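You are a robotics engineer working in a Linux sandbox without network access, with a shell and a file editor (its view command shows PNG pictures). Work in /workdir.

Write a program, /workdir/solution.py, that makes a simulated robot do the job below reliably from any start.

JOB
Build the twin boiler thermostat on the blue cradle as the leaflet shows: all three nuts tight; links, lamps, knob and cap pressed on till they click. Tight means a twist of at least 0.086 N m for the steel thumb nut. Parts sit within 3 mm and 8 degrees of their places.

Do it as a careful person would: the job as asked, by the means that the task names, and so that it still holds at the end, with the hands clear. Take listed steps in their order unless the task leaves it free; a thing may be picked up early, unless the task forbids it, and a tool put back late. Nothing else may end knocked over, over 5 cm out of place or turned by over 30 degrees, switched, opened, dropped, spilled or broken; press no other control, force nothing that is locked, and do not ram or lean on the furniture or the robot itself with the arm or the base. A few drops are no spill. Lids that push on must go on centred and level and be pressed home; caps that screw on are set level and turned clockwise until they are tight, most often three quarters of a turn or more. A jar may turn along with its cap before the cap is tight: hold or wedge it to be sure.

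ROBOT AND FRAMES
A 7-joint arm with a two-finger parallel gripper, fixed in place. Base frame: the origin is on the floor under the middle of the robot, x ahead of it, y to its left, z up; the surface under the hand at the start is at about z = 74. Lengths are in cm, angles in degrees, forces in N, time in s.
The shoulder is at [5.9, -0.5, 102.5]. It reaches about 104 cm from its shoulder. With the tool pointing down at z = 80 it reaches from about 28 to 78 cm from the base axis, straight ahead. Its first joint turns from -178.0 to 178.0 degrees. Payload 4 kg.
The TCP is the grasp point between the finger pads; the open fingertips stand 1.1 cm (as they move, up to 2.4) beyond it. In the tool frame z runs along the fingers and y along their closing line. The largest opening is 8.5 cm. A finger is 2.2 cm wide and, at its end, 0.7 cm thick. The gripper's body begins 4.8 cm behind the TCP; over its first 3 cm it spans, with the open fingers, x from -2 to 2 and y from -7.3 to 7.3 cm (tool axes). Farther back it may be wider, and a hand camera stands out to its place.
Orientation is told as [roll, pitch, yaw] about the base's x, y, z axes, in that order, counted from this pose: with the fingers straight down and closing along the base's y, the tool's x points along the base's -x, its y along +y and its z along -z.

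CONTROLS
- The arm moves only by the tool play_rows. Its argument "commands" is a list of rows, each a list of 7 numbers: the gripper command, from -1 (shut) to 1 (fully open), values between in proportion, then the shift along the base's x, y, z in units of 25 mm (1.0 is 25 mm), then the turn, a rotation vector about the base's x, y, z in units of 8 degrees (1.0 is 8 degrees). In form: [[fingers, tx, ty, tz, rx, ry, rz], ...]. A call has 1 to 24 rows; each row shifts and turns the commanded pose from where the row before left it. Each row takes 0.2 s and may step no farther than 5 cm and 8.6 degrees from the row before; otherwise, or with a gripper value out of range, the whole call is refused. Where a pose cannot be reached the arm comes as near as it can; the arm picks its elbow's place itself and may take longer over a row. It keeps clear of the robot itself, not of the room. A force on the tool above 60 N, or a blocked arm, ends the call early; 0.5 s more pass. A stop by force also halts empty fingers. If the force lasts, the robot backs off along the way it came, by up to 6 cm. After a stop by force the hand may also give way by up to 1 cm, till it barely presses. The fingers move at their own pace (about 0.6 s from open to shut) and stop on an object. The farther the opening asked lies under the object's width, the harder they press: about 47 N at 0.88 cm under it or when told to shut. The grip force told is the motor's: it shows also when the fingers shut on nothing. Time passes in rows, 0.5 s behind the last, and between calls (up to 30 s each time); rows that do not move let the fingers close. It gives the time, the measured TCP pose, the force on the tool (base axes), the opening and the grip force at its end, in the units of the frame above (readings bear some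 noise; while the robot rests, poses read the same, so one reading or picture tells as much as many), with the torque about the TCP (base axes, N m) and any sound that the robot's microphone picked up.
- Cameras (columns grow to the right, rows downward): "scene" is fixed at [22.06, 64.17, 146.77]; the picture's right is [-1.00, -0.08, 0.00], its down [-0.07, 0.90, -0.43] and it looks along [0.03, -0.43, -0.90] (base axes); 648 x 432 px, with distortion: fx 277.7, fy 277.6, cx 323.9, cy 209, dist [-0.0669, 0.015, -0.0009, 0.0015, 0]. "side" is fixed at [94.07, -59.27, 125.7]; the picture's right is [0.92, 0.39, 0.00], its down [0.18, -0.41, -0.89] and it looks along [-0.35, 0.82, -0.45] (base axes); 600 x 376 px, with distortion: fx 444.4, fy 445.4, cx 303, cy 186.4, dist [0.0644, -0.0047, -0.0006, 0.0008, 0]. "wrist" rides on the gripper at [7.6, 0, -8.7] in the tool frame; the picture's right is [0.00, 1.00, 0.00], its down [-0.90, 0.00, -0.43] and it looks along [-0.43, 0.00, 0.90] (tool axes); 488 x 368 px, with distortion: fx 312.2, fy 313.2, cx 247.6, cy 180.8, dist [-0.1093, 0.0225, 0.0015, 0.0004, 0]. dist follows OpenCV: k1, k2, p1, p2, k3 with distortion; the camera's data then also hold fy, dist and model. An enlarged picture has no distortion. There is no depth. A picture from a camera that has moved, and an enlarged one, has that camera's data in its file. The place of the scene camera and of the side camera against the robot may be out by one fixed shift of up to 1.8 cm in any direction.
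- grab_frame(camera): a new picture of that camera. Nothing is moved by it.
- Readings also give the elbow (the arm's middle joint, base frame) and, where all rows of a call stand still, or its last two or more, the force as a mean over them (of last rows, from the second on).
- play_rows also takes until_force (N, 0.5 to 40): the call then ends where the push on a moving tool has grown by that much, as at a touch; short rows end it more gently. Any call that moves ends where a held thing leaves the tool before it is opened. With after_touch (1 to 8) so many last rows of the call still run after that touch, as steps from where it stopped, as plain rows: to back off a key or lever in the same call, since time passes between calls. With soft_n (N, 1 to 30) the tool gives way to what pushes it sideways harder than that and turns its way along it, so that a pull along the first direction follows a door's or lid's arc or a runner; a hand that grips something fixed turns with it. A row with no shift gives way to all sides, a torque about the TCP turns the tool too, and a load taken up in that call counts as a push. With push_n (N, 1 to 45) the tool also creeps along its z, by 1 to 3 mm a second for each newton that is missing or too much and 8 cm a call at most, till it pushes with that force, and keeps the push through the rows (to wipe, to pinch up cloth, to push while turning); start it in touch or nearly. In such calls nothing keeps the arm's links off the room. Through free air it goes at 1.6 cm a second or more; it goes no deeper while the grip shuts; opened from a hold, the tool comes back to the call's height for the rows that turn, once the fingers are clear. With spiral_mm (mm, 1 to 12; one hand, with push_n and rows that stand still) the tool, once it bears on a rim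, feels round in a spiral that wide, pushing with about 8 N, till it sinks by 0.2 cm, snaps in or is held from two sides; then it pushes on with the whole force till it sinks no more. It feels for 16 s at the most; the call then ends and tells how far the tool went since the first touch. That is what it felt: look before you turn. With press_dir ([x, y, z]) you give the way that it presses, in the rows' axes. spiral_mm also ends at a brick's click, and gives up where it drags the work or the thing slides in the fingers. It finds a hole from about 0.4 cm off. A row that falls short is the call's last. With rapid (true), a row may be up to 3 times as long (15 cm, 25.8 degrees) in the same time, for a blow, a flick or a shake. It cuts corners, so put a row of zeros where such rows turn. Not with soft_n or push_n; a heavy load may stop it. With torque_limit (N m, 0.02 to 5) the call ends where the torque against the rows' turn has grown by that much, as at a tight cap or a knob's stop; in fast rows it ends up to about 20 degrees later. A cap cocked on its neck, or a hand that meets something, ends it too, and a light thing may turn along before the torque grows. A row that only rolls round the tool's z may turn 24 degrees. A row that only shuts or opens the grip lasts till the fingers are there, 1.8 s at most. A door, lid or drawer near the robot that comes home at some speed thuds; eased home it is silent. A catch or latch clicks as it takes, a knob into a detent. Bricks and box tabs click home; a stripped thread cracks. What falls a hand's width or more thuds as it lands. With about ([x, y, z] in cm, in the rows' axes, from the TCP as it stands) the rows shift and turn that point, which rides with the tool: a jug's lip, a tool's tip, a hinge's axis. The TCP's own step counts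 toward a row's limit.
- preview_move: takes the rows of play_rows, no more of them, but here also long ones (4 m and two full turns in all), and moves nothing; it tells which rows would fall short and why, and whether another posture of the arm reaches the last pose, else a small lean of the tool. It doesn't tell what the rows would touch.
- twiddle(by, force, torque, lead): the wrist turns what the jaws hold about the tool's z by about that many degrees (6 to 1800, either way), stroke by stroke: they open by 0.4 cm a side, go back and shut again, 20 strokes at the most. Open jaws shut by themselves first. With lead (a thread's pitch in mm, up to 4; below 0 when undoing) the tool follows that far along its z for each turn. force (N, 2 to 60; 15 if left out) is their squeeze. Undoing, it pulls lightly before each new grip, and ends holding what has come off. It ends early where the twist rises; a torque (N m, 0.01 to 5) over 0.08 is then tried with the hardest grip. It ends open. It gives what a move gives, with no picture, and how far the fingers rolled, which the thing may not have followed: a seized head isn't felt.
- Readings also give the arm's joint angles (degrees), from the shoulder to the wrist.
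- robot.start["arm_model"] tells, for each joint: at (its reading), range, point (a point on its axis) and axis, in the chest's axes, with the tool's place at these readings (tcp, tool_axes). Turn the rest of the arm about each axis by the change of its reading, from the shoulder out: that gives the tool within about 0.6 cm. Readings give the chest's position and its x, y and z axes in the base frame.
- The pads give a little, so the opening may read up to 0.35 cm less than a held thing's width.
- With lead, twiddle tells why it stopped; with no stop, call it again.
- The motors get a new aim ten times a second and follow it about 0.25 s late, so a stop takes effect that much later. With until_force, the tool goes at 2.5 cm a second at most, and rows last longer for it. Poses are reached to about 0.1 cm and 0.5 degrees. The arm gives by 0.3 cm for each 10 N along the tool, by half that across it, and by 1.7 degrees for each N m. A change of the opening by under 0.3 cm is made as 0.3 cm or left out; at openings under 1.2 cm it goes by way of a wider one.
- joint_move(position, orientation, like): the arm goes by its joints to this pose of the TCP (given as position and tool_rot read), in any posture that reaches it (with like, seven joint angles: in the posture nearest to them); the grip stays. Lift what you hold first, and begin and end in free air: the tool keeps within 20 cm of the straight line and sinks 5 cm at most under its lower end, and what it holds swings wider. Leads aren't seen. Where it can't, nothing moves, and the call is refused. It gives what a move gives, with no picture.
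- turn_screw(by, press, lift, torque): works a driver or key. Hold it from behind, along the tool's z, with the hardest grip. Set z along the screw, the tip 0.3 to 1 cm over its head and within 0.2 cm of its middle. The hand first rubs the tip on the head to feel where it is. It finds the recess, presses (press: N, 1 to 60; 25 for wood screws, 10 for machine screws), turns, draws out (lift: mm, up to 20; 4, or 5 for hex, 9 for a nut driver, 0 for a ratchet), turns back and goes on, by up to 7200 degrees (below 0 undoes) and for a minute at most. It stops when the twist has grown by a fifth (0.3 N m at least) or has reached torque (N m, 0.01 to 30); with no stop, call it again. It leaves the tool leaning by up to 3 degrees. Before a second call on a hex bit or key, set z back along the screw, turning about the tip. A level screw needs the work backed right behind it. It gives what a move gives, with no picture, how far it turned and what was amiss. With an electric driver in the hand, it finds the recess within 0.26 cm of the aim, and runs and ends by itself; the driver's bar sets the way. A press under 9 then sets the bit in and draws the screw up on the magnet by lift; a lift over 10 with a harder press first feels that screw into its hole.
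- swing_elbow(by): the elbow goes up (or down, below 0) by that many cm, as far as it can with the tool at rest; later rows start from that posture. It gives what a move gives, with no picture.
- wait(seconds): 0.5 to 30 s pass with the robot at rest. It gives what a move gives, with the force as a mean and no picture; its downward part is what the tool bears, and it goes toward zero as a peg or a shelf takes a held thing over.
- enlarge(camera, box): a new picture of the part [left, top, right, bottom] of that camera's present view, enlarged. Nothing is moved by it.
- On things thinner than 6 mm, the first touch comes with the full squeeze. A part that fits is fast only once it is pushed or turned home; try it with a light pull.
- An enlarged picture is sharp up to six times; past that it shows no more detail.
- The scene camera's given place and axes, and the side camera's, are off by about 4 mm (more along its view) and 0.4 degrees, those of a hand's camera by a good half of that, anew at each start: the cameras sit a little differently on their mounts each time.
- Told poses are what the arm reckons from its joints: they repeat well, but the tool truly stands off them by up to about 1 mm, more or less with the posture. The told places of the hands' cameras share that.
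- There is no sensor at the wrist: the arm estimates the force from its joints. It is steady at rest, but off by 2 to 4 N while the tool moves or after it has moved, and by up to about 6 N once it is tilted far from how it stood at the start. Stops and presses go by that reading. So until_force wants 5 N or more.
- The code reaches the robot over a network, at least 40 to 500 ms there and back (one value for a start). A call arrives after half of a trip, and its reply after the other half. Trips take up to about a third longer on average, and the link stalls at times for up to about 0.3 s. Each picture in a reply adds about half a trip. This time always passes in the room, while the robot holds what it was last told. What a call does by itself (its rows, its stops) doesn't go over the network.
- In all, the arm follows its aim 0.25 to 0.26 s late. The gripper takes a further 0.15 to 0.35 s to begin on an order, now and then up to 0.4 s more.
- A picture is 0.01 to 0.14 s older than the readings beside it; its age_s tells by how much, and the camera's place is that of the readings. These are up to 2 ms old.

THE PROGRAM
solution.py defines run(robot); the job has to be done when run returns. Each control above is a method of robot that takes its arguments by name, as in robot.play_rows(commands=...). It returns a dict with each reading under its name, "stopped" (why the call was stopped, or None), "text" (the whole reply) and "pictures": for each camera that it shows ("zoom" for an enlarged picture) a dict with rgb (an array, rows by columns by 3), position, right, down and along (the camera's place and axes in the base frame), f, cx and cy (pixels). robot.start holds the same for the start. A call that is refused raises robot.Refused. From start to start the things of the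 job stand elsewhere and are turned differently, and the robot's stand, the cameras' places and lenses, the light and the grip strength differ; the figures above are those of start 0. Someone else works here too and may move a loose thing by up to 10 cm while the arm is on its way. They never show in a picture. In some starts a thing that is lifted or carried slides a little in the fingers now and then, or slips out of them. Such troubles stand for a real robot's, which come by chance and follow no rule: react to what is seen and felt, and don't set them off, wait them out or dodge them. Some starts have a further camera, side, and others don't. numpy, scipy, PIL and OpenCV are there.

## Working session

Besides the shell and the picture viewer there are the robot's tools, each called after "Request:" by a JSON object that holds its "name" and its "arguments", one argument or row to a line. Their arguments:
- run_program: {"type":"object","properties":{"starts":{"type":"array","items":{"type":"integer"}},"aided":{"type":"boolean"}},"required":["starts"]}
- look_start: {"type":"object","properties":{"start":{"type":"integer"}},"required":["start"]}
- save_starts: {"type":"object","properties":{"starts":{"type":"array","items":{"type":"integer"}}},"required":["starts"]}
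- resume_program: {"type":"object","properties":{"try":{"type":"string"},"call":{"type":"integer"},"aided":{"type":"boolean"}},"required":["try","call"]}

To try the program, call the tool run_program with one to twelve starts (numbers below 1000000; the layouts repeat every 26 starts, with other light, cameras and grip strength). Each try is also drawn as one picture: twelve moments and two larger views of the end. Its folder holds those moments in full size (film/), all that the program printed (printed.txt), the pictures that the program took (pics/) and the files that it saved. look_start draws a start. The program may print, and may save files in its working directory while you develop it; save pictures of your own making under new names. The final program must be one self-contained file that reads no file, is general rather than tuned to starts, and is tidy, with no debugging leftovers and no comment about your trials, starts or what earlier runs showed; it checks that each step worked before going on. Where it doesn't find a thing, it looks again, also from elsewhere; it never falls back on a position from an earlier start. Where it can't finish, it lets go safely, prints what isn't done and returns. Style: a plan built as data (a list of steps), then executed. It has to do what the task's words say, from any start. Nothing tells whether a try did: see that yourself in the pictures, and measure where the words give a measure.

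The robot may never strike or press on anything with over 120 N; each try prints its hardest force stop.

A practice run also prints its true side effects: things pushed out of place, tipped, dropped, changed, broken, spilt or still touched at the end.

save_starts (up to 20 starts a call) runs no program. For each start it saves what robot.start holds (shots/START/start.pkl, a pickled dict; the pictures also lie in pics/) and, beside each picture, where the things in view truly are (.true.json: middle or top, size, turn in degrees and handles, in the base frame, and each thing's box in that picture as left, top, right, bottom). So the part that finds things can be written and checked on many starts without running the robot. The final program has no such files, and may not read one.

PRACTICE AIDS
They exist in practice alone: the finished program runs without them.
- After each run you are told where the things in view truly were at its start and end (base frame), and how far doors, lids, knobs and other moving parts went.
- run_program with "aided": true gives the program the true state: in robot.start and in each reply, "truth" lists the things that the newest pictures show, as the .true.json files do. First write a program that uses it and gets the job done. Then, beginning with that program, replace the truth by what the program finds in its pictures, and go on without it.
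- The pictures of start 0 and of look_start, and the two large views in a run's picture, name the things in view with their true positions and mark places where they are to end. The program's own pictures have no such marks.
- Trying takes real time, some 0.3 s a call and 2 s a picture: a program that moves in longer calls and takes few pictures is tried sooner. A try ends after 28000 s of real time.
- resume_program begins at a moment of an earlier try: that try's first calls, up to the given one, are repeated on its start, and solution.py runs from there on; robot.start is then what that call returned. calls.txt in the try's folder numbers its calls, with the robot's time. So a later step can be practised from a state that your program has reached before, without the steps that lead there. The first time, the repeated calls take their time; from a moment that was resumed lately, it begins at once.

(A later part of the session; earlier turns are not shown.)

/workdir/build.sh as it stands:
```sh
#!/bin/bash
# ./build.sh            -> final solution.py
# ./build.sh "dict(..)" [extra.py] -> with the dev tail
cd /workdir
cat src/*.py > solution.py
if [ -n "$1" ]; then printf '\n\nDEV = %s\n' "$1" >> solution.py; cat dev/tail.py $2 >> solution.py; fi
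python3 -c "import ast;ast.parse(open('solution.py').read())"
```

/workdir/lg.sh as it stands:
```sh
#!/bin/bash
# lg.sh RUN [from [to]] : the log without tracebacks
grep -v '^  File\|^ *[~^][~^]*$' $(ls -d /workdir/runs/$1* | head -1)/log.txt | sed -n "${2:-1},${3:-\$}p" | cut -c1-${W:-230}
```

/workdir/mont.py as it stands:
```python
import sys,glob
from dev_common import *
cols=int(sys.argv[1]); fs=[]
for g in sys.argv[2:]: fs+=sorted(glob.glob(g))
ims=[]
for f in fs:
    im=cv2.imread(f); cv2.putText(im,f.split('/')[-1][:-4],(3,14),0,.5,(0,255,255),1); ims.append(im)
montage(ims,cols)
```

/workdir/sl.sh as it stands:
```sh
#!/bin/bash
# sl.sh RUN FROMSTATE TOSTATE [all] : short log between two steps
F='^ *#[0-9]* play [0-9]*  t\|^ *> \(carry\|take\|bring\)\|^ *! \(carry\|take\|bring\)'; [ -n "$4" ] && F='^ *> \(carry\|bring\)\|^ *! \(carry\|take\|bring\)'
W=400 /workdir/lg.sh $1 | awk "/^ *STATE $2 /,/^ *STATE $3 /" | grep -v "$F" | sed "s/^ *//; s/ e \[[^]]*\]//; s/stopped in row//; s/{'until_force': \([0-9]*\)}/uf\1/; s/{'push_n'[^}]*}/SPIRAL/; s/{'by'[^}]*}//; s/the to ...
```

```bash
cd /workdir && cat src/c1_vision.py src/c2_finding.py
```

```text
# ---------------------------------------------------------------------------------------------
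# Pictures, and fitting shapes to their edges
# ---------------------------------------------------------------------------------------------
# A colour runs from a pale to a deep tint, each the logarithm of red and of blue over green,
# and has a range of log brightness.
COLOURS = {
    "bench": ((-0.1, -0.17), (-0.25, -0.3), 3.7, 5.2), "blue": ((-0.15, 0.15), (-0.55, 0.45), 3.5, 5.1),
    "navy": ((-0.03, 0.27), (-0.55, 0.8), 3.5, 5.3), "red": ((0.6, -0.14), (1.6, -0.33), 3.6, 5.1),
    "wood": ((0.25, -0.36), (0.38, -0.6), 3.8, 5.3), "white": ((0, 0), (0.05, -0.05), 4.7, 5.6),
    "steel": ((0, 0), (0.1, -0.03), 4.3, 5.6), "dark": ((-0.02, -0.02), (0.02, 0), 3.5, 4.9),
    "black": ((0.03, -0.03), (0.35, -0.08), 2.5, 4.2), "brass": ((0.06, -0.45), (0.2, -1.2), 3.6, 5.4),
    "copper": ((0.25, -0.33), (0.5, -0.6), 3.9, 5.2), "pink": ((0.28, 0.03), (0.58, 0.12), 4.1, 5.3),
    "cream": ((0.04, -0.17), (0.1, -0.3), 4.5, 5.5), "brown": ((0.22, -0.18), (0.55, -0.38), 3.7, 5.0),
    "orange": ((0.48, -0.52), (0.9, -1.15), 3.7, 5.2), "green": ((-0.48, -0.42), (-1.7, -1.07), 3.8, 5.4),
}
USUAL_BENCH = (-0.17, -0.26)


def tones(rgb):
    red, green, blue = np.moveaxis(np.log(rgb + np.float32(8)), -1, 0)
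    return np.stack([red - green, blue - green, (red + green + blue) / 3], -1)


def colour_cast(rgb):
    """How far the bench's green is off its usual tone."""
    pixels = tones(rgb).reshape(-1, 3)
    off = pixels[pixels[:, 2] > 4.2, :2] - USUAL_BENCH
    near = np.linalg.norm(off, axis=1) < 0.15
    return np.median(off[near], axis=0) if near.sum() > 1000 else np.zeros(2)


class Sight:
    """A picture without distortion, with the pose of its camera (right, down, along)."""

    def __init__(self, picture, camera, cover=(), cast=(0, 0)):
        self.rgb = picture["rgb"]
        self.tones = tones(cv2.GaussianBlur(self.rgb.astype(np.float32), (0, 0), 0.7)) - np.float32([*cast, 0])
        self.f, self.centre = picture["f"], np.array([picture["cx"], picture["cy"]])
        self.size = np.array(self.rgb.shape[1::-1])
        self.camera, self.cover = camera, list(cover)
        self.matrix = np.array([[self.f, 0, picture["cx"]], [0, self.f, picture["cy"]], [0, 0, 1]]) @ inv(camera)[:3]
        self.layers = {}
        self.open = np.ones(self.rgb.shape[:2], bool)
        for shape, T in self.cover:
            self.open &= ~grown(silhouette(self, shape.solids, T), 3)
        self.unexplained = self.open.astype(np.float32)

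    @property
    def eye(self):
        return self.camera[:3, 3]

    def depth(self, points):
        return (np.asarray(points) - self.eye) @ self.camera[:3, 2]

    def project(self, points):
        points = np.asarray(points)
        if not points.size:
            return points[..., :2]
        return cv2.perspectiveTransform(points.reshape(1, -1, 3), self.matrix).reshape(*points.shape[:-1], 2)

    def shows(self, points, border=2):
        pixels = self.project(points)
        return ((pixels >= border) & (pixels < self.size - 1 - border)).all(-1)

    def rays(self, pixels):
        flat = (np.asarray(pixels, float) - self.centre) / self.f
        return np.concatenate([flat, np.ones_like(flat[..., :1])], -1) @ self.camera[:3, :3].T

    def on_level(self, pixels, z):
        rays = self.rays(pixels)
        return self.eye + rays * ((z - self.eye[2]) / np.minimum(rays[..., 2], -1e-3))[..., None]

    def likeness(self, colour):
        """How like that colour each pixel is, from 0 to 1."""
        if colour not in self.layers:
            pale, deep, darkest, brightest = map(np.float32, COLOURS[colour])
            tint, light = self.tones[..., :2] - pale, self.tones[..., 2]
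            nearest = (tint @ (deep - pale) / norm(deep - pale) ** 2).clip(0, 1)[..., None] * (deep - pale)
            slack = 0.04 + 0.09 * np.linalg.norm(pale + nearest, axis=-1)
            misfit = ((tint - nearest) ** 2).sum(-1) / slack ** 2 + ((light - light.clip(darkest, brightest)) / 0.15) ** 2
            glare = (light > 5.35) * (colour in ("brass", "copper", "cream"))
            if colour == "black":
                glare = (light < 4.9) & ((self.tones[..., :2] ** 2).sum(-1) < 0.01)
            self.layers[colour] = np.maximum(1 / (1 + (misfit / 3) ** 3), 0.55 * glare).astype(np.float32)
        return self.layers[colour]

    def read(self, layer, points):
        """A layer's values where rows of points show; zero outside the picture."""
        return cv2.remap(layer, self.project(points.astype(np.float32)), None, cv2.INTER_LINEAR)

    def evidence(self, colour):
        """What speaks for (above 0) or against something new of that colour at each pixel."""
        return self.unexplained * (self.likeness(colour) - np.float32(0.35))

    def gradients(self, level):
        """Colour gradients as (cos, sin) of the doubled angle times the squared strength."""
        if level not in self.layers:
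            image = self.rgb.astype(np.float32)
            for _ in range(level):
                image = cv2.pyrDown(image)
            image = cv2.GaussianBlur(image, (0, 0), 0.6 if level else 1.0)
            scale = 1 / np.sqrt(cv2.GaussianBlur(image, (0, 0), 4) + 15)
            gx, gy = (cv2.Scharr(image, -1, *d) * scale / 32 for d in ((1, 0), (0, 1)))
            self.layers[level] = np.dstack([(gx * gx - gy * gy).sum(2), 2 * (gx * gy).sum(2)])
        return self.layers[level]

    def edge_strength(self, pixels, normals, level):
        """The strength (0 to 1) of an edge across each normal, at rows of pixels, one for each normal."""
        found = cv2.remap(self.gradients(level), (pixels / 2 ** level).astype(np.float32), None, cv2.INTER_LINEAR)
        nx, ny = normals.T.astype(np.float32)
        across = found[..., 0] * (nx * nx - ny * ny) + found[..., 1] * (2 * nx * ny)
        strength = np.sqrt(np.maximum(2 * across - np.hypot(found[..., 0], found[..., 1]), 0))
        return strength / (strength + 0.35)

    def nearest_edges(self, pixels, normals, width, level):
        """The offset (pixels) along each normal of the likeliest edge, and its strength."""
        steps = np.arange(-int(2 * width) - 1, int(2 * width) + 2)
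        line = self.edge_strength(pixels + 2 ** level * steps[:, None, None] * normals, normals, level).T
        left, mid, right, steps = line[:, :-2], line[:, 1:-1], line[:, 2:], steps[1:-1]
        worth = np.where((mid >= left) & (mid > right), mid * np.exp(-0.5 * (steps / width) ** 2), 0)
        rows, best = np.arange(len(mid)), worth.argmax(1)
        left, mid, right = left[rows, best], mid[rows, best], right[rows, best]
        fine = np.clip(0.5 * (left - right) / np.minimum(left - 2 * mid + right, -1e-6), -0.5, 0.5)
        return (steps[best] + fine) * 2 ** level, np.where(worth[rows, best] > 0, mid, 0)


def unhidden(points, sight, others):
    seen = sight.shows(points)
    for shape, T in list(others) + sight.cover:
        if seen.any():
            seen[seen] = ~shape.hides(T, points[seen], sight.eye)
    return seen


Outline = namedtuple("Outline", "points pixels normals slopes weight")


def outline(shape, T, sight, others=(), count=500):
    """Points on the visible edges; slopes tell how a point's shift moves it along its normal."""
    a, b, n1, n2 = shape.edges.transpose(1, 0, 2)
    to_eye = apply(inv(T), sight.eye) - a
    front1, front2 = (n1 * to_eye).sum(1) > 0, (n2 * to_eye).sum(1) > 0
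    weight = np.where(front1 != front2, shape.rim_weight, shape.face_weight * front1)
    edge = np.flatnonzero(weight)
    a, b = apply(T, a[edge]), apply(T, b[edge])
    span = sight.project(b) - sight.project(a)
    length = np.minimum(np.linalg.norm(span, axis=1), 3000)
    ends = np.cumsum(length)
    marks = np.arange(1.0, ends[-1], np.clip(ends[-1] / (2 * count), 2.5, 12))
    k = np.searchsorted(ends, marks)
    share = 1 - (ends[k] - marks) / length[k]
    points = a[k] + share[:, None] * (b - a)[k]
    seen = unhidden(points, sight, [(shape, T)] + list(others))
    k, points = k[seen], points[seen]
    pixels, normals = sight.project(points), unit(span[k]) @ [[0, 1], [-1, 0]]
    slopes = np.c_[sight.f * normals, -(normals * (pixels - sight.centre)).sum(1)]
    slopes = slopes @ sight.camera[:3, :3].T / sight.depth(points)[:, None]
    return Outline(points, pixels, normals, slopes, weight[edge[k]])


def surface(shape, T, sight, others=()):
    """Points (own frame) spread over what shows of a shape, and their colours; also the share that shows."""
    points, normals, colours = shape.skin
    facing = (unit(apply(inv(T), sight.eye) - points) * normals).sum(1) * (0.7 + 0.3 * normals @ T[2, :3])
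    facing = facing > np.arange(len(points)) % 10 / 10 + 0.05
    points, colours = points[facing], colours[facing]
    seen = unhidden(apply(T, points), sight, [(shape, T)] + list(others))
    return points[seen], colours[seen], seen.mean()


def colour_match(sight, points, colours):
    """The sum of the likenesses, for each row of points."""
    return sum(sight.read(sight.likeness(c), points[:, colours == c]).sum(1) for c in set(colours))


# How far a pose may be off: shifts (cm) along the axes, then turns (degrees) about them.
Leeway = namedtuple("Leeway", "sigma axes", defaults=[np.eye(3)])
Fit = namedtuple("Fit", "pose quality support shown")


def search_pose(shape, T, sights, leeway, others=(), rounds=5):
    """Finds the pose roughly, by drawing poses and narrowing in on those that match best."""
    dice, sigma, pivot = np.random.default_rng(1), np.array(leeway.sigma, float), apply(T, shape.middle)
    mean, spread = np.zeros(6), np.eye(6)
    for _ in range(rounds):
        now = stepped(T, mean * sigma, leeway.axes, pivot)[0]
        views = [(s, outline(shape, now, s, others, 150), *surface(shape, now, s, others)[:2]) for s in sights]
        views = [view for view in views if len(view[1].points) > 5 and len(view[2]) > 5]
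        if not views:
            break
        for _ in range(2):
            draws = dice.multivariate_normal(mean, spread, 200)
            poses = stepped(T, draws * sigma, leeway.axes, pivot)
            edges, colour = 0, 0
            for sight, rim, points, colours in views:
                pixels = sight.project(apply(poses @ inv(now), rim.points))
                blur = min(np.median(pixels.std(0)) / 2, np.ptp(rim.pixels, axis=0).min() / 12)
                level = int(np.log2(np.clip(blur, 1, 8)))
                edges += sight.edge_strength(pixels, rim.normals, level) @ rim.weight
                colour += colour_match(sight, apply(poses, points), colours)
            worth = (edges / sum(v[1].weight.sum() for v in views) + colour / sum(len(v[2]) for v in views)
                     - 0.004 * (draws ** 2).sum(1))
            best = draws[np.argsort(-worth)[:20]]
            spread = 0.7 * (best - mean).T @ (best - mean) / len(best) + 0.15 * spread
            mean = best.mean(0)
    return stepped(T, mean * sigma, leeway.axes, pivot)[0]


def fit_pose(shape, T, sights, leeway, others=(), start=None):
    """Settles the pose on the nearest edges, within the leeway about T; it may start from elsewhere.

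    The shape may show a little larger or smaller than it is, which makes a seventh unknown.
    """
    pivot, prior = apply(T, shape.middle), np.diag(1 / np.r_[leeway.sigma, 0.02 / shape.radius] ** 2)
    now = T if start is None else start
    for width in (4, 3, 2, 2, 1.5):
        rows = []
        middle = apply(now, shape.middle)
        for sight in sights:
            rim = outline(shape, now, sight, others)
            if len(rim.points) > 5:
                scale = sight.f / sight.depth(middle)
                level = int(width * scale > 150)
                offsets, strength = sight.nearest_edges(rim.pixels, rim.normals, width, level)
                blur = np.hypot(0.3 * width * 2 ** level, 0.008 * scale)
                arms = rim.points - middle
                slopes = np.c_[rim.slopes @ leeway.axes, np.radians(np.cross(arms, rim.slopes)) @ leeway.axes,
                               (arms * rim.slopes).sum(1)]
                rows.append(np.c_[slopes / blur, offsets / blur, strength, rim.weight])
        if not rows:
            return Fit(T, 0.0, 0.0, 0.0)
        slopes, (offsets, strength, weight) = np.vstack(rows)[:, :7], np.vstack(rows)[:, 7:].T
        gone = np.r_[(middle - pivot) @ leeway.axes, turn_between(T, now) @ leeway.axes, 0]
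        trust = strength ** 2 * weight * min(1, 60 / weight.sum())
        step = np.zeros(7)
        for _ in range(5):
            weighted = slopes.T * trust / (1 + ((offsets - slopes @ step) / 1.5) ** 2) ** 2
            step = np.linalg.solve(weighted @ slopes + prior, weighted @ offsets - prior @ gone)
        now = stepped(now, step[:6], leeway.axes, middle)[0]
    support = weight @ (np.minimum(strength / 0.5, 1) / (1 + ((offsets - slopes @ step) / 2) ** 4)) / weight.sum()
    faces = [(s, *surface(shape, now, s, others)) for s in sights]
    colour = sum(np.sum(colour_match(s, apply(now, p)[None], c)) for s, p, c, _ in faces)
    colour /= max(sum(len(face[1]) for face in faces), 1)
    return Fit(now, float(np.sqrt(support * colour)), support, max(face[3] for face in faces))


def find_pose(shape, T, sights, leeway, others=()):
    return fit_pose(shape, T, sights, leeway, others, search_pose(shape, T, sights, leeway, others))


def camera_error(shots):
    """The hand camera's true pose in its told frame, from where pictures show the open pads."""
    sights = [Sight(picture, inv(tool) @ camera_pose(picture)) for picture, tool in shots]
    seen = find_pose(Shape(pads(OPEN)), np.eye(4), sights, Leeway([0.25, 0.25, 0.3, 0.1, 0.03, 0.15]))
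    return inv(sights[0].camera) @ inv(seen.pose) @ sights[0].camera


# ---------------------------------------------------------------------------------------------
# Finding things in a set of pictures
# ---------------------------------------------------------------------------------------------
FOUND = 0.33         # the least quality of a match that is taken for the thing
CLEAR = 0.6          # the quality that leaves no doubt
BENCH_SIDE = 45      # the bearing at which the bench stands, roughly
LYING = ("control", "limiter", "sleeve")


def find_bench(sights):
    """The bench, from the light strips along its front edge and its two ends."""
    step, half = 0.4, SHAPES["bench"].high[0] - 0.6
    xs, ys = np.arange(-100, 100, step), np.arange(15, 80, step)
    grid, span = np.dstack([*np.meshgrid(xs, ys), np.zeros((len(ys), len(xs)))]), round(2 * half / step)

    def ridges(light):
        return np.nan_to_num(light - np.maximum(np.roll(light, 3, 0), np.roll(light, -3, 0))).clip(0).mean(1)

    options = []
    for yaw in range(BENCH_SIDE - 105, BENCH_SIDE - 75):
        T = shift(z=TABLE) @ turn(Z, yaw)
        seen = sum(s.read(s.open.astype(np.float32), apply(T, grid)) for s in sights)
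        light = sum(s.read(s.tones[..., 2] * s.open, apply(T, grid)) for s in sights) / np.where(seen > 0.9, seen, np.nan)
        front, ends = ridges(light), ridges(light.T)
        ends = ends[:-span] + ends[span:]
        options.append((front.max() + ends.max(), T @ shift(xs[ends.argmax()] + half, ys[front.argmax()] - 0.6)))
    return Thing("bench", max(options, key=lambda option: option[0])[1])


def silhouette(sight, solids, T):
    mask = np.zeros(sight.size[::-1], np.uint8)
    for solid in solids:
        points = apply(T, solid.points)
        if sight.depth(points).min() > 0.5:
            cv2.fillConvexPoly(mask, cv2.convexHull(sight.project(points).round().astype(np.int32)), 1)
    return mask


def grown(mask, pixels):
    return cv2.dilate(mask, np.ones((2 * pixels + 1,) * 2, np.uint8)) > 0


def fringe(sight, thing):
    """By how many pixels a thing's outline may be off."""
    return int(np.clip(0.12 * sight.f / max(sight.depth(thing.middle), 5), 2, 8))


def strike_off(sight, things):
    """Marks the pixels that things account for, the lower solids first, but not what lies on them."""
    solids = [(thing, solid) for thing in things for solid in thing.shape.solids if solid.colour != "bench"]
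    for thing, solid in sorted(solids, key=lambda pair: apply(pair[0].pose, pair[1].points)[:, 2].max()):
        mask = silhouette(sight, [solid], thing.pose)
        if mask.any():
            if thing.built_in and thing.decks and solid is thing.shape.solids[0]:
                sight.unexplained[sight.open & (mask > 0)] = 1
            mask = grown(mask, fringe(sight, thing))
            sight.unexplained[mask & (sight.likeness(solid.colour) > 0.3) if thing.decks else mask] = 0


@functools.lru_cache(maxsize=None)
def plan_view(name, k):
    """A resting thing from above, about the middle of its main colour: pose, points, colours and a ring round it."""
    shape, T = SHAPES[name], rests(name)[k].pose
    points, normals, colours = shape.skin
    eye = np.array([3.0, -8.0, 45.0])
    points = apply(T, points)
    share = (colours[:, None] == colours).mean(1)
    seen = (unit(eye - points) * (normals @ T[:3, :3].T)).sum(1) * share / share.max() > np.arange(len(points)) % 20 / 20
    seen = np.flatnonzero(seen & ~shape.hides(T, points, eye) & (points[:, 2] < 12))[:50]
    points, colours = points[seen], colours[seen]
    main = shape.solids[0].colour if shape.solids[0].colour in colours else colours[0]
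    anchor = points[colours == main].mean(0) * [1, 1, 0]
    corners = apply(T, shape.points)
    corners = corners[corners[:, 2] < 12]
    corners = corners[cv2.convexHull(corners[:, :2].astype(np.float32), returnPoints=False).ravel()]
    corners = np.vstack([corners, corners[:1]])
    way = np.r_[0, np.linalg.norm(np.diff(corners[:, :2], axis=0), axis=1).cumsum()]
    ring = np.array([np.interp(np.linspace(0, way[-1], 30, endpoint=False), way, c) for c in corners.T]).T
    ring += unit(np.cross(np.roll(ring, -1, axis=0) - np.roll(ring, 1, axis=0), Z)) * (0.3 + 0.04 * shape.radius)
    return moved(T, -anchor), points - anchor, colours, main, ring[~shape.hides(T, ring, eye)] - anchor


def spots(sights, colour, z, size, step):
    """Places at height z where the pictures show patches of a colour that are about that size."""
    found = []
    for sight in sights:
        blur = 0.5 * size * sight.f / (sight.eye[2] - z)
        patches = cv2.blur(sight.likeness(colour) * sight.unexplained, (int(3 * blur) + 1,) * 2)
        skip = int(blur / 4) + 1
        found.append(sight.on_level(np.argwhere(patches[::skip, ::skip] > 0.25)[:, ::-1] * skip, z))
    found = np.concatenate(found)
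    found = found[np.unique((found[:, :2] / step).round() @ [1, 1e4], return_index=True)[1]]
    return found[np.linalg.norm((found - SHOULDER)[:, :2], axis=1) < 105][:30000]


def hunches(name, sights, things, fallen, near):
    """Rough poses at which the pictures show a thing's colours: a few for each of the likeliest places."""
    shape, kind = SHAPES[name], KINDS[name]
    decks = [(z, t) for t in (things if kind.pinches else things[:1]) for z in t.decks]
    poses, scores = [], []
    for k in range(1, len(rests(name))) if fallen else range(1 + (name in LYING)):
        rest, points, colours, main, ring = plan_view(name, k)
        key, step = points[colours == main], max(0.25, shape.radius / 10)
        layers = [{c: s.evidence(c) for c in {*colours}} for s in sights]
        strange = [s.unexplained * (1 - s.likeness("bench")) for s in sights]

        def score(seeds, yaw):
            inside, outside = (np.float32(seeds)[:, None] + np.float32(apply(turn(Z, yaw), p)) for p in (points, ring))
            total, views = np.zeros(len(seeds)), np.ones(len(seeds))
            for s, layer, odd in zip(sights, layers, strange):
                k = s.shows(seeds, -s.f * shape.radius / 40)
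                if k.any():
                    total[k] += sum(s.read(layer[c], inside[k][:, colours == c]).sum(1) for c in layer) / len(points)
                    total[k] -= (0.7 * s.read(layer[main], outside[k]).clip(0) + 0.3 * s.read(odd, outside[k])).mean(1)
                    views[k] += s.read(s.unexplained, inside[k]).mean(1)
            return total / np.sqrt(views)

        seeds = []
        for level, deck in decks:
            found = spots(sights, main, level + key[:, 2].mean(), key[:, :2].std(0).min(), step) * [1, 1, 0] + level * Z
            seeds.append(found[deck.shape.distance(apply(inv(deck.pose), found)) < 0.2])
        seeds = np.concatenate(seeds)
        for t in things if kind.pinches else ():
            seeds = seeds[t.shape.distance(apply(inv(t.pose), seeds + 0.15 * Z)) > 0]
        seeds = seeds if near is None else seeds[np.linalg.norm((seeds - near)[:, :2], axis=1) < shape.radius + 3]
        period = 360 if abs(rest[2, 2]) < 0.99 or not kind.pinches else 360 / kind.fold if kind.fold else 1
        yaws = [yaw for yaw in np.arange(0, period, 8 if shape.radius > 8 else 20)
                if len(seeds) and (kind.pinches or abs(wrap(yaw + 90 - BENCH_SIDE)) < 70)]
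        if len(seeds) > 400:
            seeds = seeds[np.argsort(-np.maximum.reduce([score(seeds, yaw) for yaw in yaws[::2]]))[:400]]
        for yaw in yaws:
            worth = score(seeds, yaw)
            for i in np.argsort(-worth)[:40]:
                if worth[i] > -0.05:
                    poses.append(moved(turn(Z, yaw) @ rest, seeds[i]))
                    scores.append(worth[i])
    poses = np.array([poses[i] for i in np.argsort(scores)[::-1]]).reshape(-1, 4, 4)
    places = apply(poses, shape.middle[None])[:, 0] / min(shape.radius, 6)
    looks = np.c_[poses[:, :3, 2], poses[:, 2, :2] ** 2, poses[:, :3, 0] * (kind.fold == 1)]
    chosen = []
    for i, most in zip(spaced(places, 0.9, 4), (7, 2, 2, 1)):
        here = np.linalg.norm(places - places[i], axis=1) < 0.45
        chosen += list(poses[here][spaced(looks[here], 0.7, most)])
    docked = [rack.pose @ shift(x, 0, z) @ turn(Z, yaw) for rack in things if rack.name == "rack"
              for x, z in RACK_HOLES.get(name, ()) for yaw in (range(0, 360 // kind.fold, 45) if kind.fold else [0])]
    return chosen + [T for T in docked if not fallen and any(
        s.read(s.evidence(shape.solids[0].colour), apply(T, shape.skin[0])[None]).clip(0).mean() > 0.02 for s in sights)]


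def best_views(shape, T, sights, most=3):
    """The sharpest pictures of a thing, one from each place."""
    points = apply(T, shape.skin[0][:60])[None]
    worth = [s.read(s.open.astype(np.float32), points).mean() ** 2 * s.f / s.depth(points[0]).mean() for s in sights]
    ranked = [sights[i] for i in np.argsort(worth)[::-1] if worth[i] > 0.1 * max(worth)]
    return [ranked[i] for i in spaced(np.array([s.eye for s in ranked]), 1, most)]


def find_either_way(name, T, sights, leeway, others):
    """Finds a thing's pose; the hood's two ends differ in little but colour, so it is tried both ways round."""
    fit = find_pose(SHAPES[name], T, sights, leeway, others)
    if name == "hood":
        turned = fit_pose(SHAPES[name], fit.pose @ turn(Z, 180), sights, leeway, others)
        return turned if turned.quality > fit.quality + 0.015 else fit
    return fit


def standing_out(thing, sights):
    """Near 1 where a thing covers something new, and has the bench or known things all round it."""
    inside, around = [], []
    for sight in sights:
        mask = silhouette(sight, thing.shape.solids, thing.pose)
        core, near, far = (grown(mask, k * fringe(sight, thing)) for k in range(3))
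        inside.append(sight.unexplained[core & sight.open])
        around.append(np.maximum(sight.likeness("bench"), 1 - sight.unexplained)[far & ~near & sight.open])
    inside, around = np.concatenate(inside), np.concatenate(around)
    return float(np.sqrt(inside.mean() * around.mean())) if len(inside) and len(around) else 0.0


def find(name, sights, things, fallen=False, near=None):
    """The best matches for a kind of thing among what the known things leave unexplained.

    A thing that may have fallen is sought on any of its sides, and failing that, at a slant.
    """
    shape, kind = SHAPES[name], KINDS[name]
    widest = [s for s in sights if not any(o.f < s.f and norm(o.eye - s.eye) < 1 for o in sights)]
    guesses = [T for way in {False, fallen} for T in hunches(name, widest, things, way, near)]
    reach, matches = 0.3 + shape.radius / 10, []
    for lean in [6 if name in LYING[:2] else 1.0 if kind.pinches else 0.1] + [20] * (fallen and bool(kind.pinches)):
        if any(fit.quality > CLEAR for fit in matches):
            break
        for T in guesses:
            views, spin = best_views(shape, T, sights), 12 if kind.fold or T[2, 2] < 0.9 else 0.01
            rise = max(shape.radius / 3 - 2, 0) * (lean // 20)
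            leeway = Leeway([reach, reach, min(0.15 + lean / 12, 0.8) + rise, lean, lean, spin])
            fit = find_either_way(name, moved(T, 2 * rise * Z), views, leeway, bodies(things))
            if fit.quality > 0.2:
                worth = standing_out(Thing(name, fit.pose), views) * (1 - lean // 20 / 10)
                matches.append(fit._replace(quality=fit.quality * worth))
    return sorted(matches, key=lambda fit: -fit.quality)
```

```bash
cd /workdir && ./build.sh "dict(keep=1)" && ls runs/035*/stock149.pkl && cat dev/stock_t.py dev/exam.py && awk 'length>130' src/*.py | wc -l; awk 'length>120' src/*.py | wc -l
```

```text
runs/035_start31/stock149.pkl
from dev.dims import *
# stock_t.py RUN/stockNNN name...
S=pickle.load(open(glob.glob('/workdir/runs/%s*.pkl'%sys.argv[1])[0],'rb'))
sights=[sight_of(d) for d in S['sights']]
things=[Thing(n,T) for n,T,_ in S['things']]
for t,x in zip(things,S['things']): t.built_in=x[2]
for s in sights: strike_off(s,things)
for name in sys.argv[2:]:
    for fallen in (False,True):
        t=time.time(); M=find(name,sights,things,fallen)
        print(name,fallen,'%.0fs'%(time.time()-t),*['| %.2f %s %s'%(f.quality,apply(f.pose,SHAPES[name].middle).round(1),f.pose[2,:3].round(1)) for f in M[:4]])
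"""Offline: repeats every examine of the runs on its two saved pictures."""
from dev.off import *
import re
for run in sys.argv[2:]:
  for run in glob.glob('runs/%s*' % run):
    L = open(run + '/log.txt').read().split('\n'); b = load(run[5:], re.findall(r'_(\d+)\.pkl', glob.glob(run + '/state_*')[0])[0])
    for i, l in enumerate(L):
        m = re.search(r'> examine (%s) ' % sys.argv[1], l)
        if not m: continue
        fs = []
        for x in L[i + 1:i + 40]:
            if re.match(r' *f\d+', x): fs.append(x.split()[0])
            elif fs or '!' in x: break
        if not fs: continue
        D = [pickle.load(open('%s/%s.pkl' % (run, f), 'rb')) for f in fs]
        S = [Sight(d, d['camera'], [(hand_shape(8.5, True, False), d['tool'])], d['cast']) for d in D[:2]]
        thing = Thing(D[0]['name'], D[-1]['T']); b.things = b.things[:1] + [Thing(n, T) for n, T in D[0]['others']] + [thing]
        for t in b.things[1:-1]: t.built_in = t.name == 'cradle' or t.pose[2, 3] > 75.5 and not t.kind.pinches == () and distance(t.pose, next(c.pose for c in b.things if c.name == 'cradle')) < 14
        b.look_down = lambda *a, **k: None; b.eye.look_at = lambda *a, S=S, **k: S.pop(0)
        try: b.examine(thing); print(run[5:], fs[0], thing.name, 'was', D[-1]['T'][2, :3], 'now', thing.pose[2, :3], thing.pose[:2, 2], 'z %.2f' % lowest(thing.shape, thing.pose))
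        except Trouble as e: print(run[5:], fs[0], e)
3
20
```

Request:
{"name": "run_program", "arguments": {
  "starts": [39,40,41,42]
}}

```text
start 39: the program ran to its end; ended at 1273 s after 630 calls; force stops 0; side effects: none; picture: runs/037_start39/film.png
truly, at the start (base frame, cm): back plate middle [14.4, 47.4, 77.7], turned 151.0 degrees; brass immersion sleeve middle [55.5, 34.3, 77.0], turned -154.0 degrees; brass immersion sleeve middle [29.5, 45.1, 77.0], turned 6.0 degrees; control thermostat middle [35.1, 30.4, 75.7], turned -83.0 degrees; safety limiter middle [45.7, 51.8, 76.1], turned 63.0 degrees; clamp bar middle [48.8, 60.1, 74.4], turned 170.0 degrees; terminal block middle [67.2, 5.1, 75.7], turned -47.0 degrees; cable gland middle [74.6, -2.7, 75.4], turned -47.0 degrees; terminal block middle [70.6, 1.4, 75.7], turned -47.0 degrees; cable gland middle [78.3, -6.7, 75.4], turned -47.0 degrees; housing hood middle [65.1, 25.1, 76.8], turned -39.0 degrees; link plug middle [62.5, 0.6, 75.1], turned -47.0 degrees; link plug middle [65.9, -3.0, 75.1], turned -47.0 degrees; steel thumb nut middle [60.1, -3.7, 74.9], turned -47.0 degrees; steel thumb nut middle [63.9, -7.7, 74.9], turned -47.0 degrees; steel thumb nut middle [67.6, -11.7, 74.9], turned -47.0 degrees
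truly, at the end (base frame, cm): back plate middle [52.3, 24.0, 83.9], turned 135.0 degrees; brass immersion sleeve middle [50.3, 26.1, 79.0], turned -106.0 degrees; brass immersion sleeve middle [54.4, 22.1, 79.0], turned 74.0 degrees; control thermostat middle [50.3, 26.2, 82.6], turned -45.0 degrees; safety limiter middle [54.4, 22.1, 82.5], turned 135.0 degrees; clamp bar middle [52.3, 24.1, 85.1], turned 135.0 degrees; terminal block middle [47.0, 29.4, 82.5], turned 135.0 degrees; cable gland middle [45.3, 31.1, 82.2], turned 135.0 degrees; terminal block middle [57.5, 18.7, 82.5], turned -45.0 degrees; cable gland middle [59.2, 17.0, 82.2], turned -45.0 degrees; housing hood middle [52.2, 24.1, 84.0], turned -45.0 degrees; link plug middle [47.0, 29.4, 83.8], turned -45.0 degrees; link plug middle [57.5, 18.7, 83.8], turned -46.0 degrees; steel thumb nut middle [52.3, 24.0, 86.0], turned -150.0 degrees; steel thumb nut middle [47.3, 26.9, 87.5], turned 148.0 degrees; steel thumb nut middle [16.1, 54.1, 74.5], turned 1.0 degrees
left nut: the nut does not sit in its place
left nut: the nut does not go into its place
left nut: the nut does not go into its place
left nut: the nut does not go into its place
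left nut: the nut does not go into its place
left nut: the nut does not go into its place
left nut: the nut does not go into its place
left nut: the nut does not go into its place
left nut: the nut does not go into its place
left nut: the nut does not go into its place
left nut: the nut does not go into its place
left nut: the nut does not go into its place
Not done: left nut, right nut, green lamp, red lamp, knob, reset cap
real 2308 s, calls 630

start 40: the program ran to its end; ended at 1689 s after 664 calls; force stops 0; side effects: none; picture: runs/037_start40/film.png
truly, at the start (base frame, cm): back plate middle [37.5, 34.7, 77.7], turned 127.0 degrees; brass immersion sleeve middle [37.9, 52.4, 74.7], turned 61.0 degrees; brass immersion sleeve middle [41.4, 71.1, 77.0], turned 111.0 degrees; control thermostat middle [54.6, 33.2, 76.5], turned 121.0 degrees; safety limiter middle [26.9, 46.0, 75.7], turned 97.0 degrees; clamp bar middle [48.6, 23.7, 74.4], turned -101.0 degrees; terminal block middle [67.4, 21.7, 75.7], turned -58.0 degrees; cable gland middle [73.0, 12.6, 75.4], turned -58.0 degrees; terminal block middle [70.0, 17.5, 75.7], turned -58.0 degrees; cable gland middle [75.9, 7.9, 75.4], turned -58.0 degrees; housing hood middle [79.2, 25.0, 76.8], turned -44.0 degrees; link plug middle [61.8, 18.3, 75.1], turned -58.0 degrees; link plug middle [64.5, 14.1, 75.1], turned -58.0 degrees; steel thumb nut middle [58.6, 14.6, 74.9], turned -58.0 degrees; steel thumb nut middle [61.5, 9.9, 74.9], turned -58.0 degrees; steel thumb nut middle [64.4, 5.2, 74.9], turned -58.0 degrees
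truly, at the end (base frame, cm): back plate middle [55.8, 34.6, 83.9], turned 135.0 degrees; brass immersion sleeve middle [53.8, 36.8, 79.0], turned -166.0 degrees; brass immersion sleeve middle [57.9, 32.7, 79.0], turned 14.0 degrees; control thermostat middle [53.8, 36.8, 82.6], turned -45.0 degrees; safety limiter middle [57.9, 32.7, 82.5], turned -45.0 degrees; clamp bar middle [55.8, 34.7, 85.1], turned -46.0 degrees; terminal block middle [50.5, 40.0, 82.5], turned 135.0 degrees; cable gland middle [48.8, 41.7, 82.2], turned 135.0 degrees; terminal block middle [61.1, 29.4, 82.5], turned 135.0 degrees; cable gland middle [62.8, 27.7, 82.2], turned -45.0 degrees; housing hood middle [55.8, 34.7, 84.0], turned -45.0 degrees; link plug middle [50.5, 40.0, 83.8], turned -45.0 degrees; link plug middle [61.1, 29.4, 83.8], turned -46.0 degrees; steel thumb nut middle [55.8, 34.6, 86.0], turned -80.0 degrees; steel thumb nut middle [51.8, 38.7, 87.3], turned -69.0 degrees; steel thumb nut middle [59.8, 30.6, 87.3], turned -55.0 degrees
control thermostat: the fingers did not close on the control as they should
knob: the knob slipped out of the fingers
real 2702 s, calls 664

start 41: the program ran to its end; ended at 1472 s after 603 calls; force stops 0; side effects: none; picture: runs/037_start41/film.png
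truly, at the start (base frame, cm): back plate middle [14.2, 49.8, 77.7], turned 124.0 degrees; brass immersion sleeve middle [45.8, 50.7, 77.0], turned -111.0 degrees; brass immersion sleeve middle [29.3, 76.7, 75.1], turned -65.0 degrees; control thermostat middle [26.4, 47.5, 76.1], turned 41.0 degrees; safety limiter middle [27.1, 63.5, 75.7], turned -67.0 degrees; clamp bar middle [27.5, 53.1, 74.4], turned -35.0 degrees; terminal block middle [59.5, 20.1, 75.7], turned -46.0 degrees; cable gland middle [66.9, 12.3, 75.4], turned -46.0 degrees; terminal block middle [62.9, 16.5, 75.7], turned -46.0 degrees; cable gland middle [70.7, 8.4, 75.4], turned -46.0 degrees; housing hood middle [60.8, 35.4, 76.8], turned -56.0 degrees; link plug middle [54.8, 15.6, 75.1], turned -46.0 degrees; link plug middle [58.2, 11.9, 75.1], turned -46.0 degrees; steel thumb nut middle [52.4, 11.2, 74.9], turned -46.0 degrees; steel thumb nut middle [56.2, 7.2, 74.9], turned -46.0 degrees; steel thumb nut middle [60.1, 3.3, 74.9], turned -46.0 degrees
truly, at the end (base frame, cm): back plate middle [45.2, 38.2, 83.9], turned 135.0 degrees; brass immersion sleeve middle [43.1, 40.3, 79.0], turned -45.0 degrees; control thermostat middle [43.2, 40.3, 82.6], turned -45.0 degrees; safety limiter middle [47.3, 36.2, 82.5], turned 135.0 degrees; clamp bar middle [45.2, 38.3, 85.1], turned -45.0 degrees; terminal block middle [39.9, 43.5, 82.5], turned 135.0 degrees; cable gland middle [38.2, 45.2, 82.2], turned 135.0 degrees; terminal block middle [50.5, 32.9, 82.5], turned -45.0 degrees; cable gland middle [52.3, 31.3, 82.2], turned -45.0 degrees; housing hood middle [45.2, 38.3, 84.0], turned -45.0 degrees; link plug middle [39.9, 43.5, 83.8], turned -45.0 degrees; link plug middle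 [50.5, 32.9, 83.8], turned -45.0 degrees; steel thumb nut middle [45.2, 38.2, 86.0], turned 98.0 degrees; steel thumb nut middle [41.2, 42.2, 87.3], turned 130.0 degrees; steel thumb nut middle [49.3, 34.2, 87.3], turned -101.0 degrees; setting knob middle [43.2, 40.3, 87.9], turned -44.0 degrees
real 2230 s, calls 603

start 42: the program ran to its end; ended at 1228 s after 552 calls; force stops 0; side effects: none; picture: runs/037_start42/film.png
truly, at the start (base frame, cm): back plate middle [36.8, 33.9, 77.7], turned -69.0 degrees; brass immersion sleeve middle [45.3, 51.4, 77.0], turned -23.0 degrees; brass immersion sleeve middle [51.0, 26.8, 77.0], turned 49.0 degrees; control thermostat middle [31.2, 74.3, 75.7], turned 38.0 degrees; safety limiter middle [26.6, 49.2, 76.1], turned -159.0 degrees; clamp bar middle [27.0, 64.9, 74.4], turned -157.0 degrees; terminal block middle [70.4, 14.9, 75.7], turned -47.0 degrees; cable gland middle [77.7, 7.0, 75.4], turned -47.0 degrees; terminal block middle [73.8, 11.2, 75.7], turned -47.0 degrees; cable gland middle [81.4, 2.9, 75.4], turned -47.0 degrees; housing hood middle [91.8, 22.5, 76.8], turned 169.0 degrees; link plug middle [65.6, 10.4, 75.1], turned -47.0 degrees; link plug middle [69.0, 6.8, 75.1], turned -47.0 degrees; steel thumb nut middle [63.2, 6.2, 74.9], turned -47.0 degrees; steel thumb nut middle [66.9, 2.1, 74.9], turned -47.0 degrees; steel thumb nut middle [70.6, -1.9, 74.9], turned -47.0 degrees
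truly, at the end (base frame, cm): back plate middle [59.4, 31.0, 83.9], turned -45.0 degrees; brass immersion sleeve middle [61.4, 29.0, 79.0], turned 15.0 degrees; brass immersion sleeve middle [57.3, 33.1, 79.0], turned 131.0 degrees; control thermostat middle [57.4, 33.2, 82.6], turned -45.0 degrees; safety limiter middle [61.5, 29.1, 82.5], turned -45.0 degrees; clamp bar middle [59.4, 31.1, 85.1], turned 135.0 degrees; terminal block middle [54.1, 36.4, 82.5], turned -45.0 degrees; cable gland middle [52.4, 38.1, 82.2], turned 135.0 degrees; terminal block middle [64.7, 25.8, 82.5], turned 135.0 degrees; cable gland middle [66.4, 24.1, 82.2], turned -45.0 degrees; housing hood middle [59.4, 31.2, 84.0], turned -45.0 degrees; link plug middle [54.1, 36.4, 83.8], turned -45.0 degrees; link plug middle [64.7, 25.8, 83.8], turned -45.0 degrees; steel thumb nut middle [59.4, 31.0, 86.0], turned -143.0 degrees; steel thumb nut middle [55.4, 35.1, 87.3], turned -115.0 degrees; steel thumb nut middle [63.4, 27.0, 87.3], turned -55.0 degrees
real 2090 s, calls 552
```

```bash
cd /workdir && ./sl.sh 037_start39 14 15 all | head -110
```

```text
STATE 14 call 363
> do left nut (1067s)
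> take nut (1067s)
#364 play 16 t761 [63.97, -7.61, 81.88] F [0.8, 0.9, 2.7] w 2.64 0.1 j3 -19 
f112 nut q0.69 s0.72 v0.96 [-0.13 -0.25 0.13 -0.22 -0.35 -5.08]
f113 nut q0.67 s0.66 v0.94 [-0.02 -0.06 0. -0. -0. -0.31]
#366 play 1 t762 [63.88, -8.01, 79.56] F [0.3, 0.7, 0.4] w 2.64 0.0 j3 -19 
#367 play 6 uf9 t764 [63.71, -7.96, 76.84] F [-0.9, 2.1, 1.4] w 2.64 0.1 j3 -18 
#368 play 2 t766 [63.73, -7.96, 76.88] F [-0.9, 2.0, 1.8] w 1.49 35.9 j3 -18 
#369 play 4 t767 [63.77, -7.92, 78.42] F [-1.5, 3.3, 1.1] w 1.49 36.7 j3 -18 
#370 play 22 t773 [48.09, 28.1, 92.04] F [0.4, 0.8, 0.1] w 1.49 36.0 j3 -4 
f114 hood q0.91 s0.90 v0.51 [ 0.02 0.11 -0. 0.02 -0.03 0.21]
f115 nut q0.55 s0.64 v1.00 [-0. -0.05 -0.03 0.02 -0.33 -0.01]
f116 nut q0.55 s0.63 v1.00 [ 0.01 -0.05 -0.05 0.05 -0.61 -0.08]
#373 play 1 t774 [48.13, 28.09, 91.75] F [-0.1, 1.8, 0.5] w 1.49 35.8 j3 -4 
#374 play 2 t775 [48.23, 28.14, 90.88] F [-0.4, 0.7, 2.6] w 1.49 36.2 j3 -4 
> put left nut (1091s)
#375 play 12 uf7 t778 [48.18, 28.09, 90.08] F [0.6, 0.1, 2.4] w 1.49 36.5 j3 -4 10: TOUCH
= lower 0.36
#376 play 13 t781 [48.22, 28.28, 90.07] F [-1.4, 0.0, 6.9] w 1.49 36.0 j3 23 
#377 play 2 t783 [48.2, 28.29, 90.07] F [-1.4, 1.1, 1.5] w 2.28 0.1 j3 23 
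#378 play 4 t784 [48.12, 28.35, 94.85] F [0.1, 1.6, 0.7] w 2.28 0.0 j3 24 
= put 0.35
> screw nut (1113s)
f117 nut q0.00 s0.00 v0.00 [ 0. 0. 0. 0. 0. -0.]
f118 hood q0.88 s0.96 v0.91 [ 0.06 -0.05 0.01 -0.03 0.01 0.14]
f119 nut q0.00 s0.00 v0.00 [ 0. 0. 0. 0. 0. -0.]
#382 play 22 t790 [47.72, 27.75, 97.45] F [0.4, 3.5, 0.5] w 2.28 0.1 j3 -9 
#383 play 2 t792 [47.72, 27.75, 97.47] F [0.3, 3.2, 0.6] w 8.47 0.0 j3 -9 
f120 hood q0.87 s0.95 v0.96 [-0.04 0.05 -0.01 0.02 -0.01 -0.1 ]
f121 nut q0.40 s0.25 v1.00 [ 0.08 -0.06 -0.29 -0.05 0.1 -0.21]
f122 nut q0.40 s0.24 v1.00 [ 0.35 -0.34 0.02 -0.13 0.06 -0.3 ]
! inspect the nut does not sit in its place
! screw the nut does not sit in its place
! do the nut does not sit in its place
> do left nut (1122s)
> look_round (1122s)
#387 play 7 t795 [44.01, 25.36, 100.85] F [-0.3, 0.3, 1.6] w 8.47 0.0 j3 -10 
find nut (True,) [0.25, 0.23, 0.23] [32.02 11.11 74.89] [ 1. 0. -0.]
stock: dropped [] missing ['nut']
> survey (1127s)
#391 play 10 t800 [55.62, 6.94, 107.49] F [0.6, 2.0, 2.2] w 8.47 0.0 j3 1 
#395 play 12 t804 [43.2, 33.53, 107.51] F [0.2, 1.7, 1.0] w 8.47 0.0 j3 -13 
#399 play 12 t807 [18.06, 48.61, 107.48] F [1.0, 1.5, 1.1] w 8.47 0.0 j3 -27 
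#403 play 9 t810 [18.19, 68.87, 106.62] F [-0.5, 1.5, -1.1] w 8.47 0.0 j3 -24 
#407 play 13 t814 [46.13, 57.29, 106.56] F [-0.8, 0.8, 0.4] w 8.47 0.0 j3 -19 
#411 play 13 t818 [67.79, 32.81, 106.51] F [-1.4, 2.0, -1.2] w 8.47 0.1 j3 -12 
#415 play 13 t822 [75.91, 2.42, 106.56] F [0.3, 0.0, 1.1] w 8.47 0.0 j3 -5 
find nut (True,) [0.29, 0.27, 0.27] [ 5.81 38.06 74.87] [ 0.91 0.09 -0.41]
stock: dropped [] missing ['nut']
> take nut (1158s)
#419 play 17 t831 [67.69, -11.65, 81.92] F [-1.1, 2.4, 1.9] w 2.59 0.0 j3 -23 
f123 nut q0.69 s0.71 v0.95 [-0.05 -0.24 0.11 -0.28 -0.45 -3.43]
f124 nut q0.69 s0.70 v0.94 [-0.01 -0.05 0. -0. -0. -2.43]
#421 play 1 t832 [67.62, -11.99, 79.45] F [-0.5, 2.5, 1.2] w 2.59 0.1 j3 -22 
#422 play 6 uf9 t834 [67.67, -11.92, 76.88] F [-0.9, 2.0, 1.1] w 2.59 0.0 j3 -22 
#423 play 2 t836 [67.68, -11.91, 76.89] F [-0.9, 2.2, 1.2] w 1.61 42.8 j3 -22 
#424 play 4 t837 [67.7, -11.95, 78.45] F [1.4, 1.7, 0.8] w 1.61 42.4 j3 -22 
#425 play 24 t843 [48.29, 28.19, 91.99] F [-0.1, 3.1, 0.9] w 1.61 43.0 j3 -6 
f125 hood q0.90 s0.92 v0.51 [-0.01 -0. 0. 0.02 -0.03 -0.07]
f126 nut q0.52 s0.59 v1.00 [-0.06 -0.04 -0.1 0.07 -0.19 0.19]
f127 nut q0.54 s0.65 v1.00 [ 0. -0.04 -0.2 0.26 -0.93 0.86]
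#428 play 1 t844 [48.33, 28.1, 91.63] F [0.8, 3.1, 1.3] w 1.61 43.2 j3 -6 
#429 play 2 t846 [48.33, 28.12, 90.8] F [1.2, 2.4, 2.4] w 1.61 43.1 j3 -6 
> put left nut (1186s)
#430 play 12 uf7 t847 [48.33, 28.12, 90.68] F [1.4, 3.0, 4.0] w 1.61 42.7 j3 -6 5: TOUCH
= lower 1.01
#431 play 3 SPIRAL t864 [48.19, 28.11, 90.7] F [0.5, 1.6, 9.0] w 1.61 43.6 j3 -5 : [-0.16, 0.0, 0.01]
#432 play 1 t865 [48.06, 28.15, 90.68] F [-0.7, 0.5, 7.1] w 1.61 43.2 j3 -5 
#433 play 1 t866 [48.01, 28.15, 90.68] F [-0.1, 0.7, 4.8] w 1.61 43.3 j3 -5 
#434 play 1 t867 [47.96, 28.11, 90.69] F [-0.6, 0.1, 2.8] w 1.61 43.1 j3 -5 
#435 play 1 t868 [47.96, 28.11, 90.77] F [-1.0, -0.4, 1.7] w 1.61 43.0 j3 -5 
#436 play 12 uf7 t869 [47.98, 28.06, 90.71] F [-1.8, 0.2, 2.8] w 1.61 42.6 j3 -5 5: TOUCH
= lower 1.04
#437 play 2 t870 [47.98, 28.03, 92.01] F [0.1, 1.9, 0.4] w 1.61 42.6 j3 -5 
! put the nut does not go into its place
! do the nut does not go into its place
> do left nut (1275s)
#438 play 24 t876 [53.84, 9.02, 90.19] F [0.5, 2.6, 1.0] w 1.61 42.5 j3 -36 
#439 play 5 t878 [53.96, 8.13, 78.22] F [0.7, 2.3, 0.3] w 1.61 42.8 j3 -31 
f128 nut q0.55 s0.61 v1.00 [ 0.02 0.01 0. -0. -0.12 0.1 ]
f129 nut q0.49 s0.49 v1.00 [ 0. 0. -0. 0.49 3.81 -0.14]
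#441 play 1 t879 [53.98, 8.13, 77.96] F [1.0, 2.0, 1.2] w 1.61 42.3 j3 -31 
#442 play 2 t880 [53.99, 8.04, 77.15] F [-1.2, 0.9, 2.6] w 1.61 43.2 j3 -31 
#443 play 7 uf7 t882 [54.05, 8.13, 76.47] F [-1.2, 0.6, 7.7] w 1.61 43.3 j3 -30 
= lower -0.32
#444 play 2 t884 [54.06, 8.14, 76.47] F [-0.4, 0.7, 2.2] w 2.28 0.1 j3 -30 
#445 play 4 t885 [54.05, 8.07, 81.49] F [-0.6, 0.6, 0.6] w 2.28 0.1 j3 -33 
> take nut (1294s)
#446 play 24 t891 [54.0, 8.17, 81.69] F [-0.2, 2.2, 0.5] w 2.57 0.0 j3 9 
#447 play 4 t893 [54.03, 8.13, 81.7] F [0.6, 1.6, 0.3] w 2.57 0.0 j3 15 
f130 nut q0.66 s0.65 v1.00 [-0.12 0.35 0.04 0.04 0.19 -3.4 ]
f131 nut q0.67 s0.66 v1.00 [-0.01 0.02 -0. -0. 0. -2.26]
#449 play 1 t894 [53.88, 8.45, 79.19] F [0.4, 0.7, 0.4] w 2.57 0.0 j3 15 
#450 play 5 uf9 t896 [53.87, 8.39, 76.67] F [0.2, 2.7, 0.1] w 2.57 0.0 j3 14 
#451 play 2 t897 [53.91, 8.36, 76.72] F [0.4, 2.4, 0.9] w 1.61 35.7 j3 14 
#452 play 4 t898 [53.89, 8.31, 78.25] F [0.2, 1.2, -0.2] w 1.61 35.6 j3 14 
#453 play 14 t902 [48.3, 28.2, 91.93] F [-0.2, 0.9, -1.1] w 1.61 35.3 j3 4 
f132 hood q0.92 s0.93 v0.50 [-0.04 0. -0. 0.01 -0.03 0.42]
f133 nut q0.56 s0.64 v1.00 [-0.01 -0. -0.01 0.05 -0.22 0.11]
f134 nut q0.56 s0.65 v1.00 [-0. -0. -0.03 0.27 -0.79 0.25]
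#456 play 1 t904 [48.17, 28.11, 91.64] F [1.9, 1.7, 0.2] w 1.61 35.4 j3 4 
#457 play 2 t905 [48.18, 28.1, 90.71] F [0.4, 2.1, 1.4] w 1.61 35.3 j3 4 
> put left nut (1317s)
#458 play 12 uf7 t906 [48.19, 28.12, 90.71] F [0.2, 1.7, 1.1] w 1.61 35.0 j3 4 5: TOUCH
= lower 1.13
#459 play 3 SPIRAL t924 [47.96, 28.09, 90.69] F [1.1, -0.3, 9.2] w 1.61 34.9 j3 4 : [-0.23, -0.05, 0.0]
#460 play 1 t925 [47.9, 28.17, 90.69] F [0.8, 0.8, 5.1] w 1.61 35.9 j3 4 
#461 play 1 t925 [47.85, 28.24, 90.71] F [1.0, 0.9, 3.5] w 1.61 35.2 j3 4 
#462 play 1 t926 [47.84, 28.24, 90.71] F [1.2, 1.5, 1.7] w 1.61 35.2 j3 4 
```

```bash
cd /workdir && python3 mont.py 4 'runs/037_start39/f11[2-9].jpg' 'runs/037_start39/f12[0-7].jpg' && python3 -c "
from PIL import Image
im=Image.open('v.png');print(im.size)"
```

```text
(1952, 1488)
```

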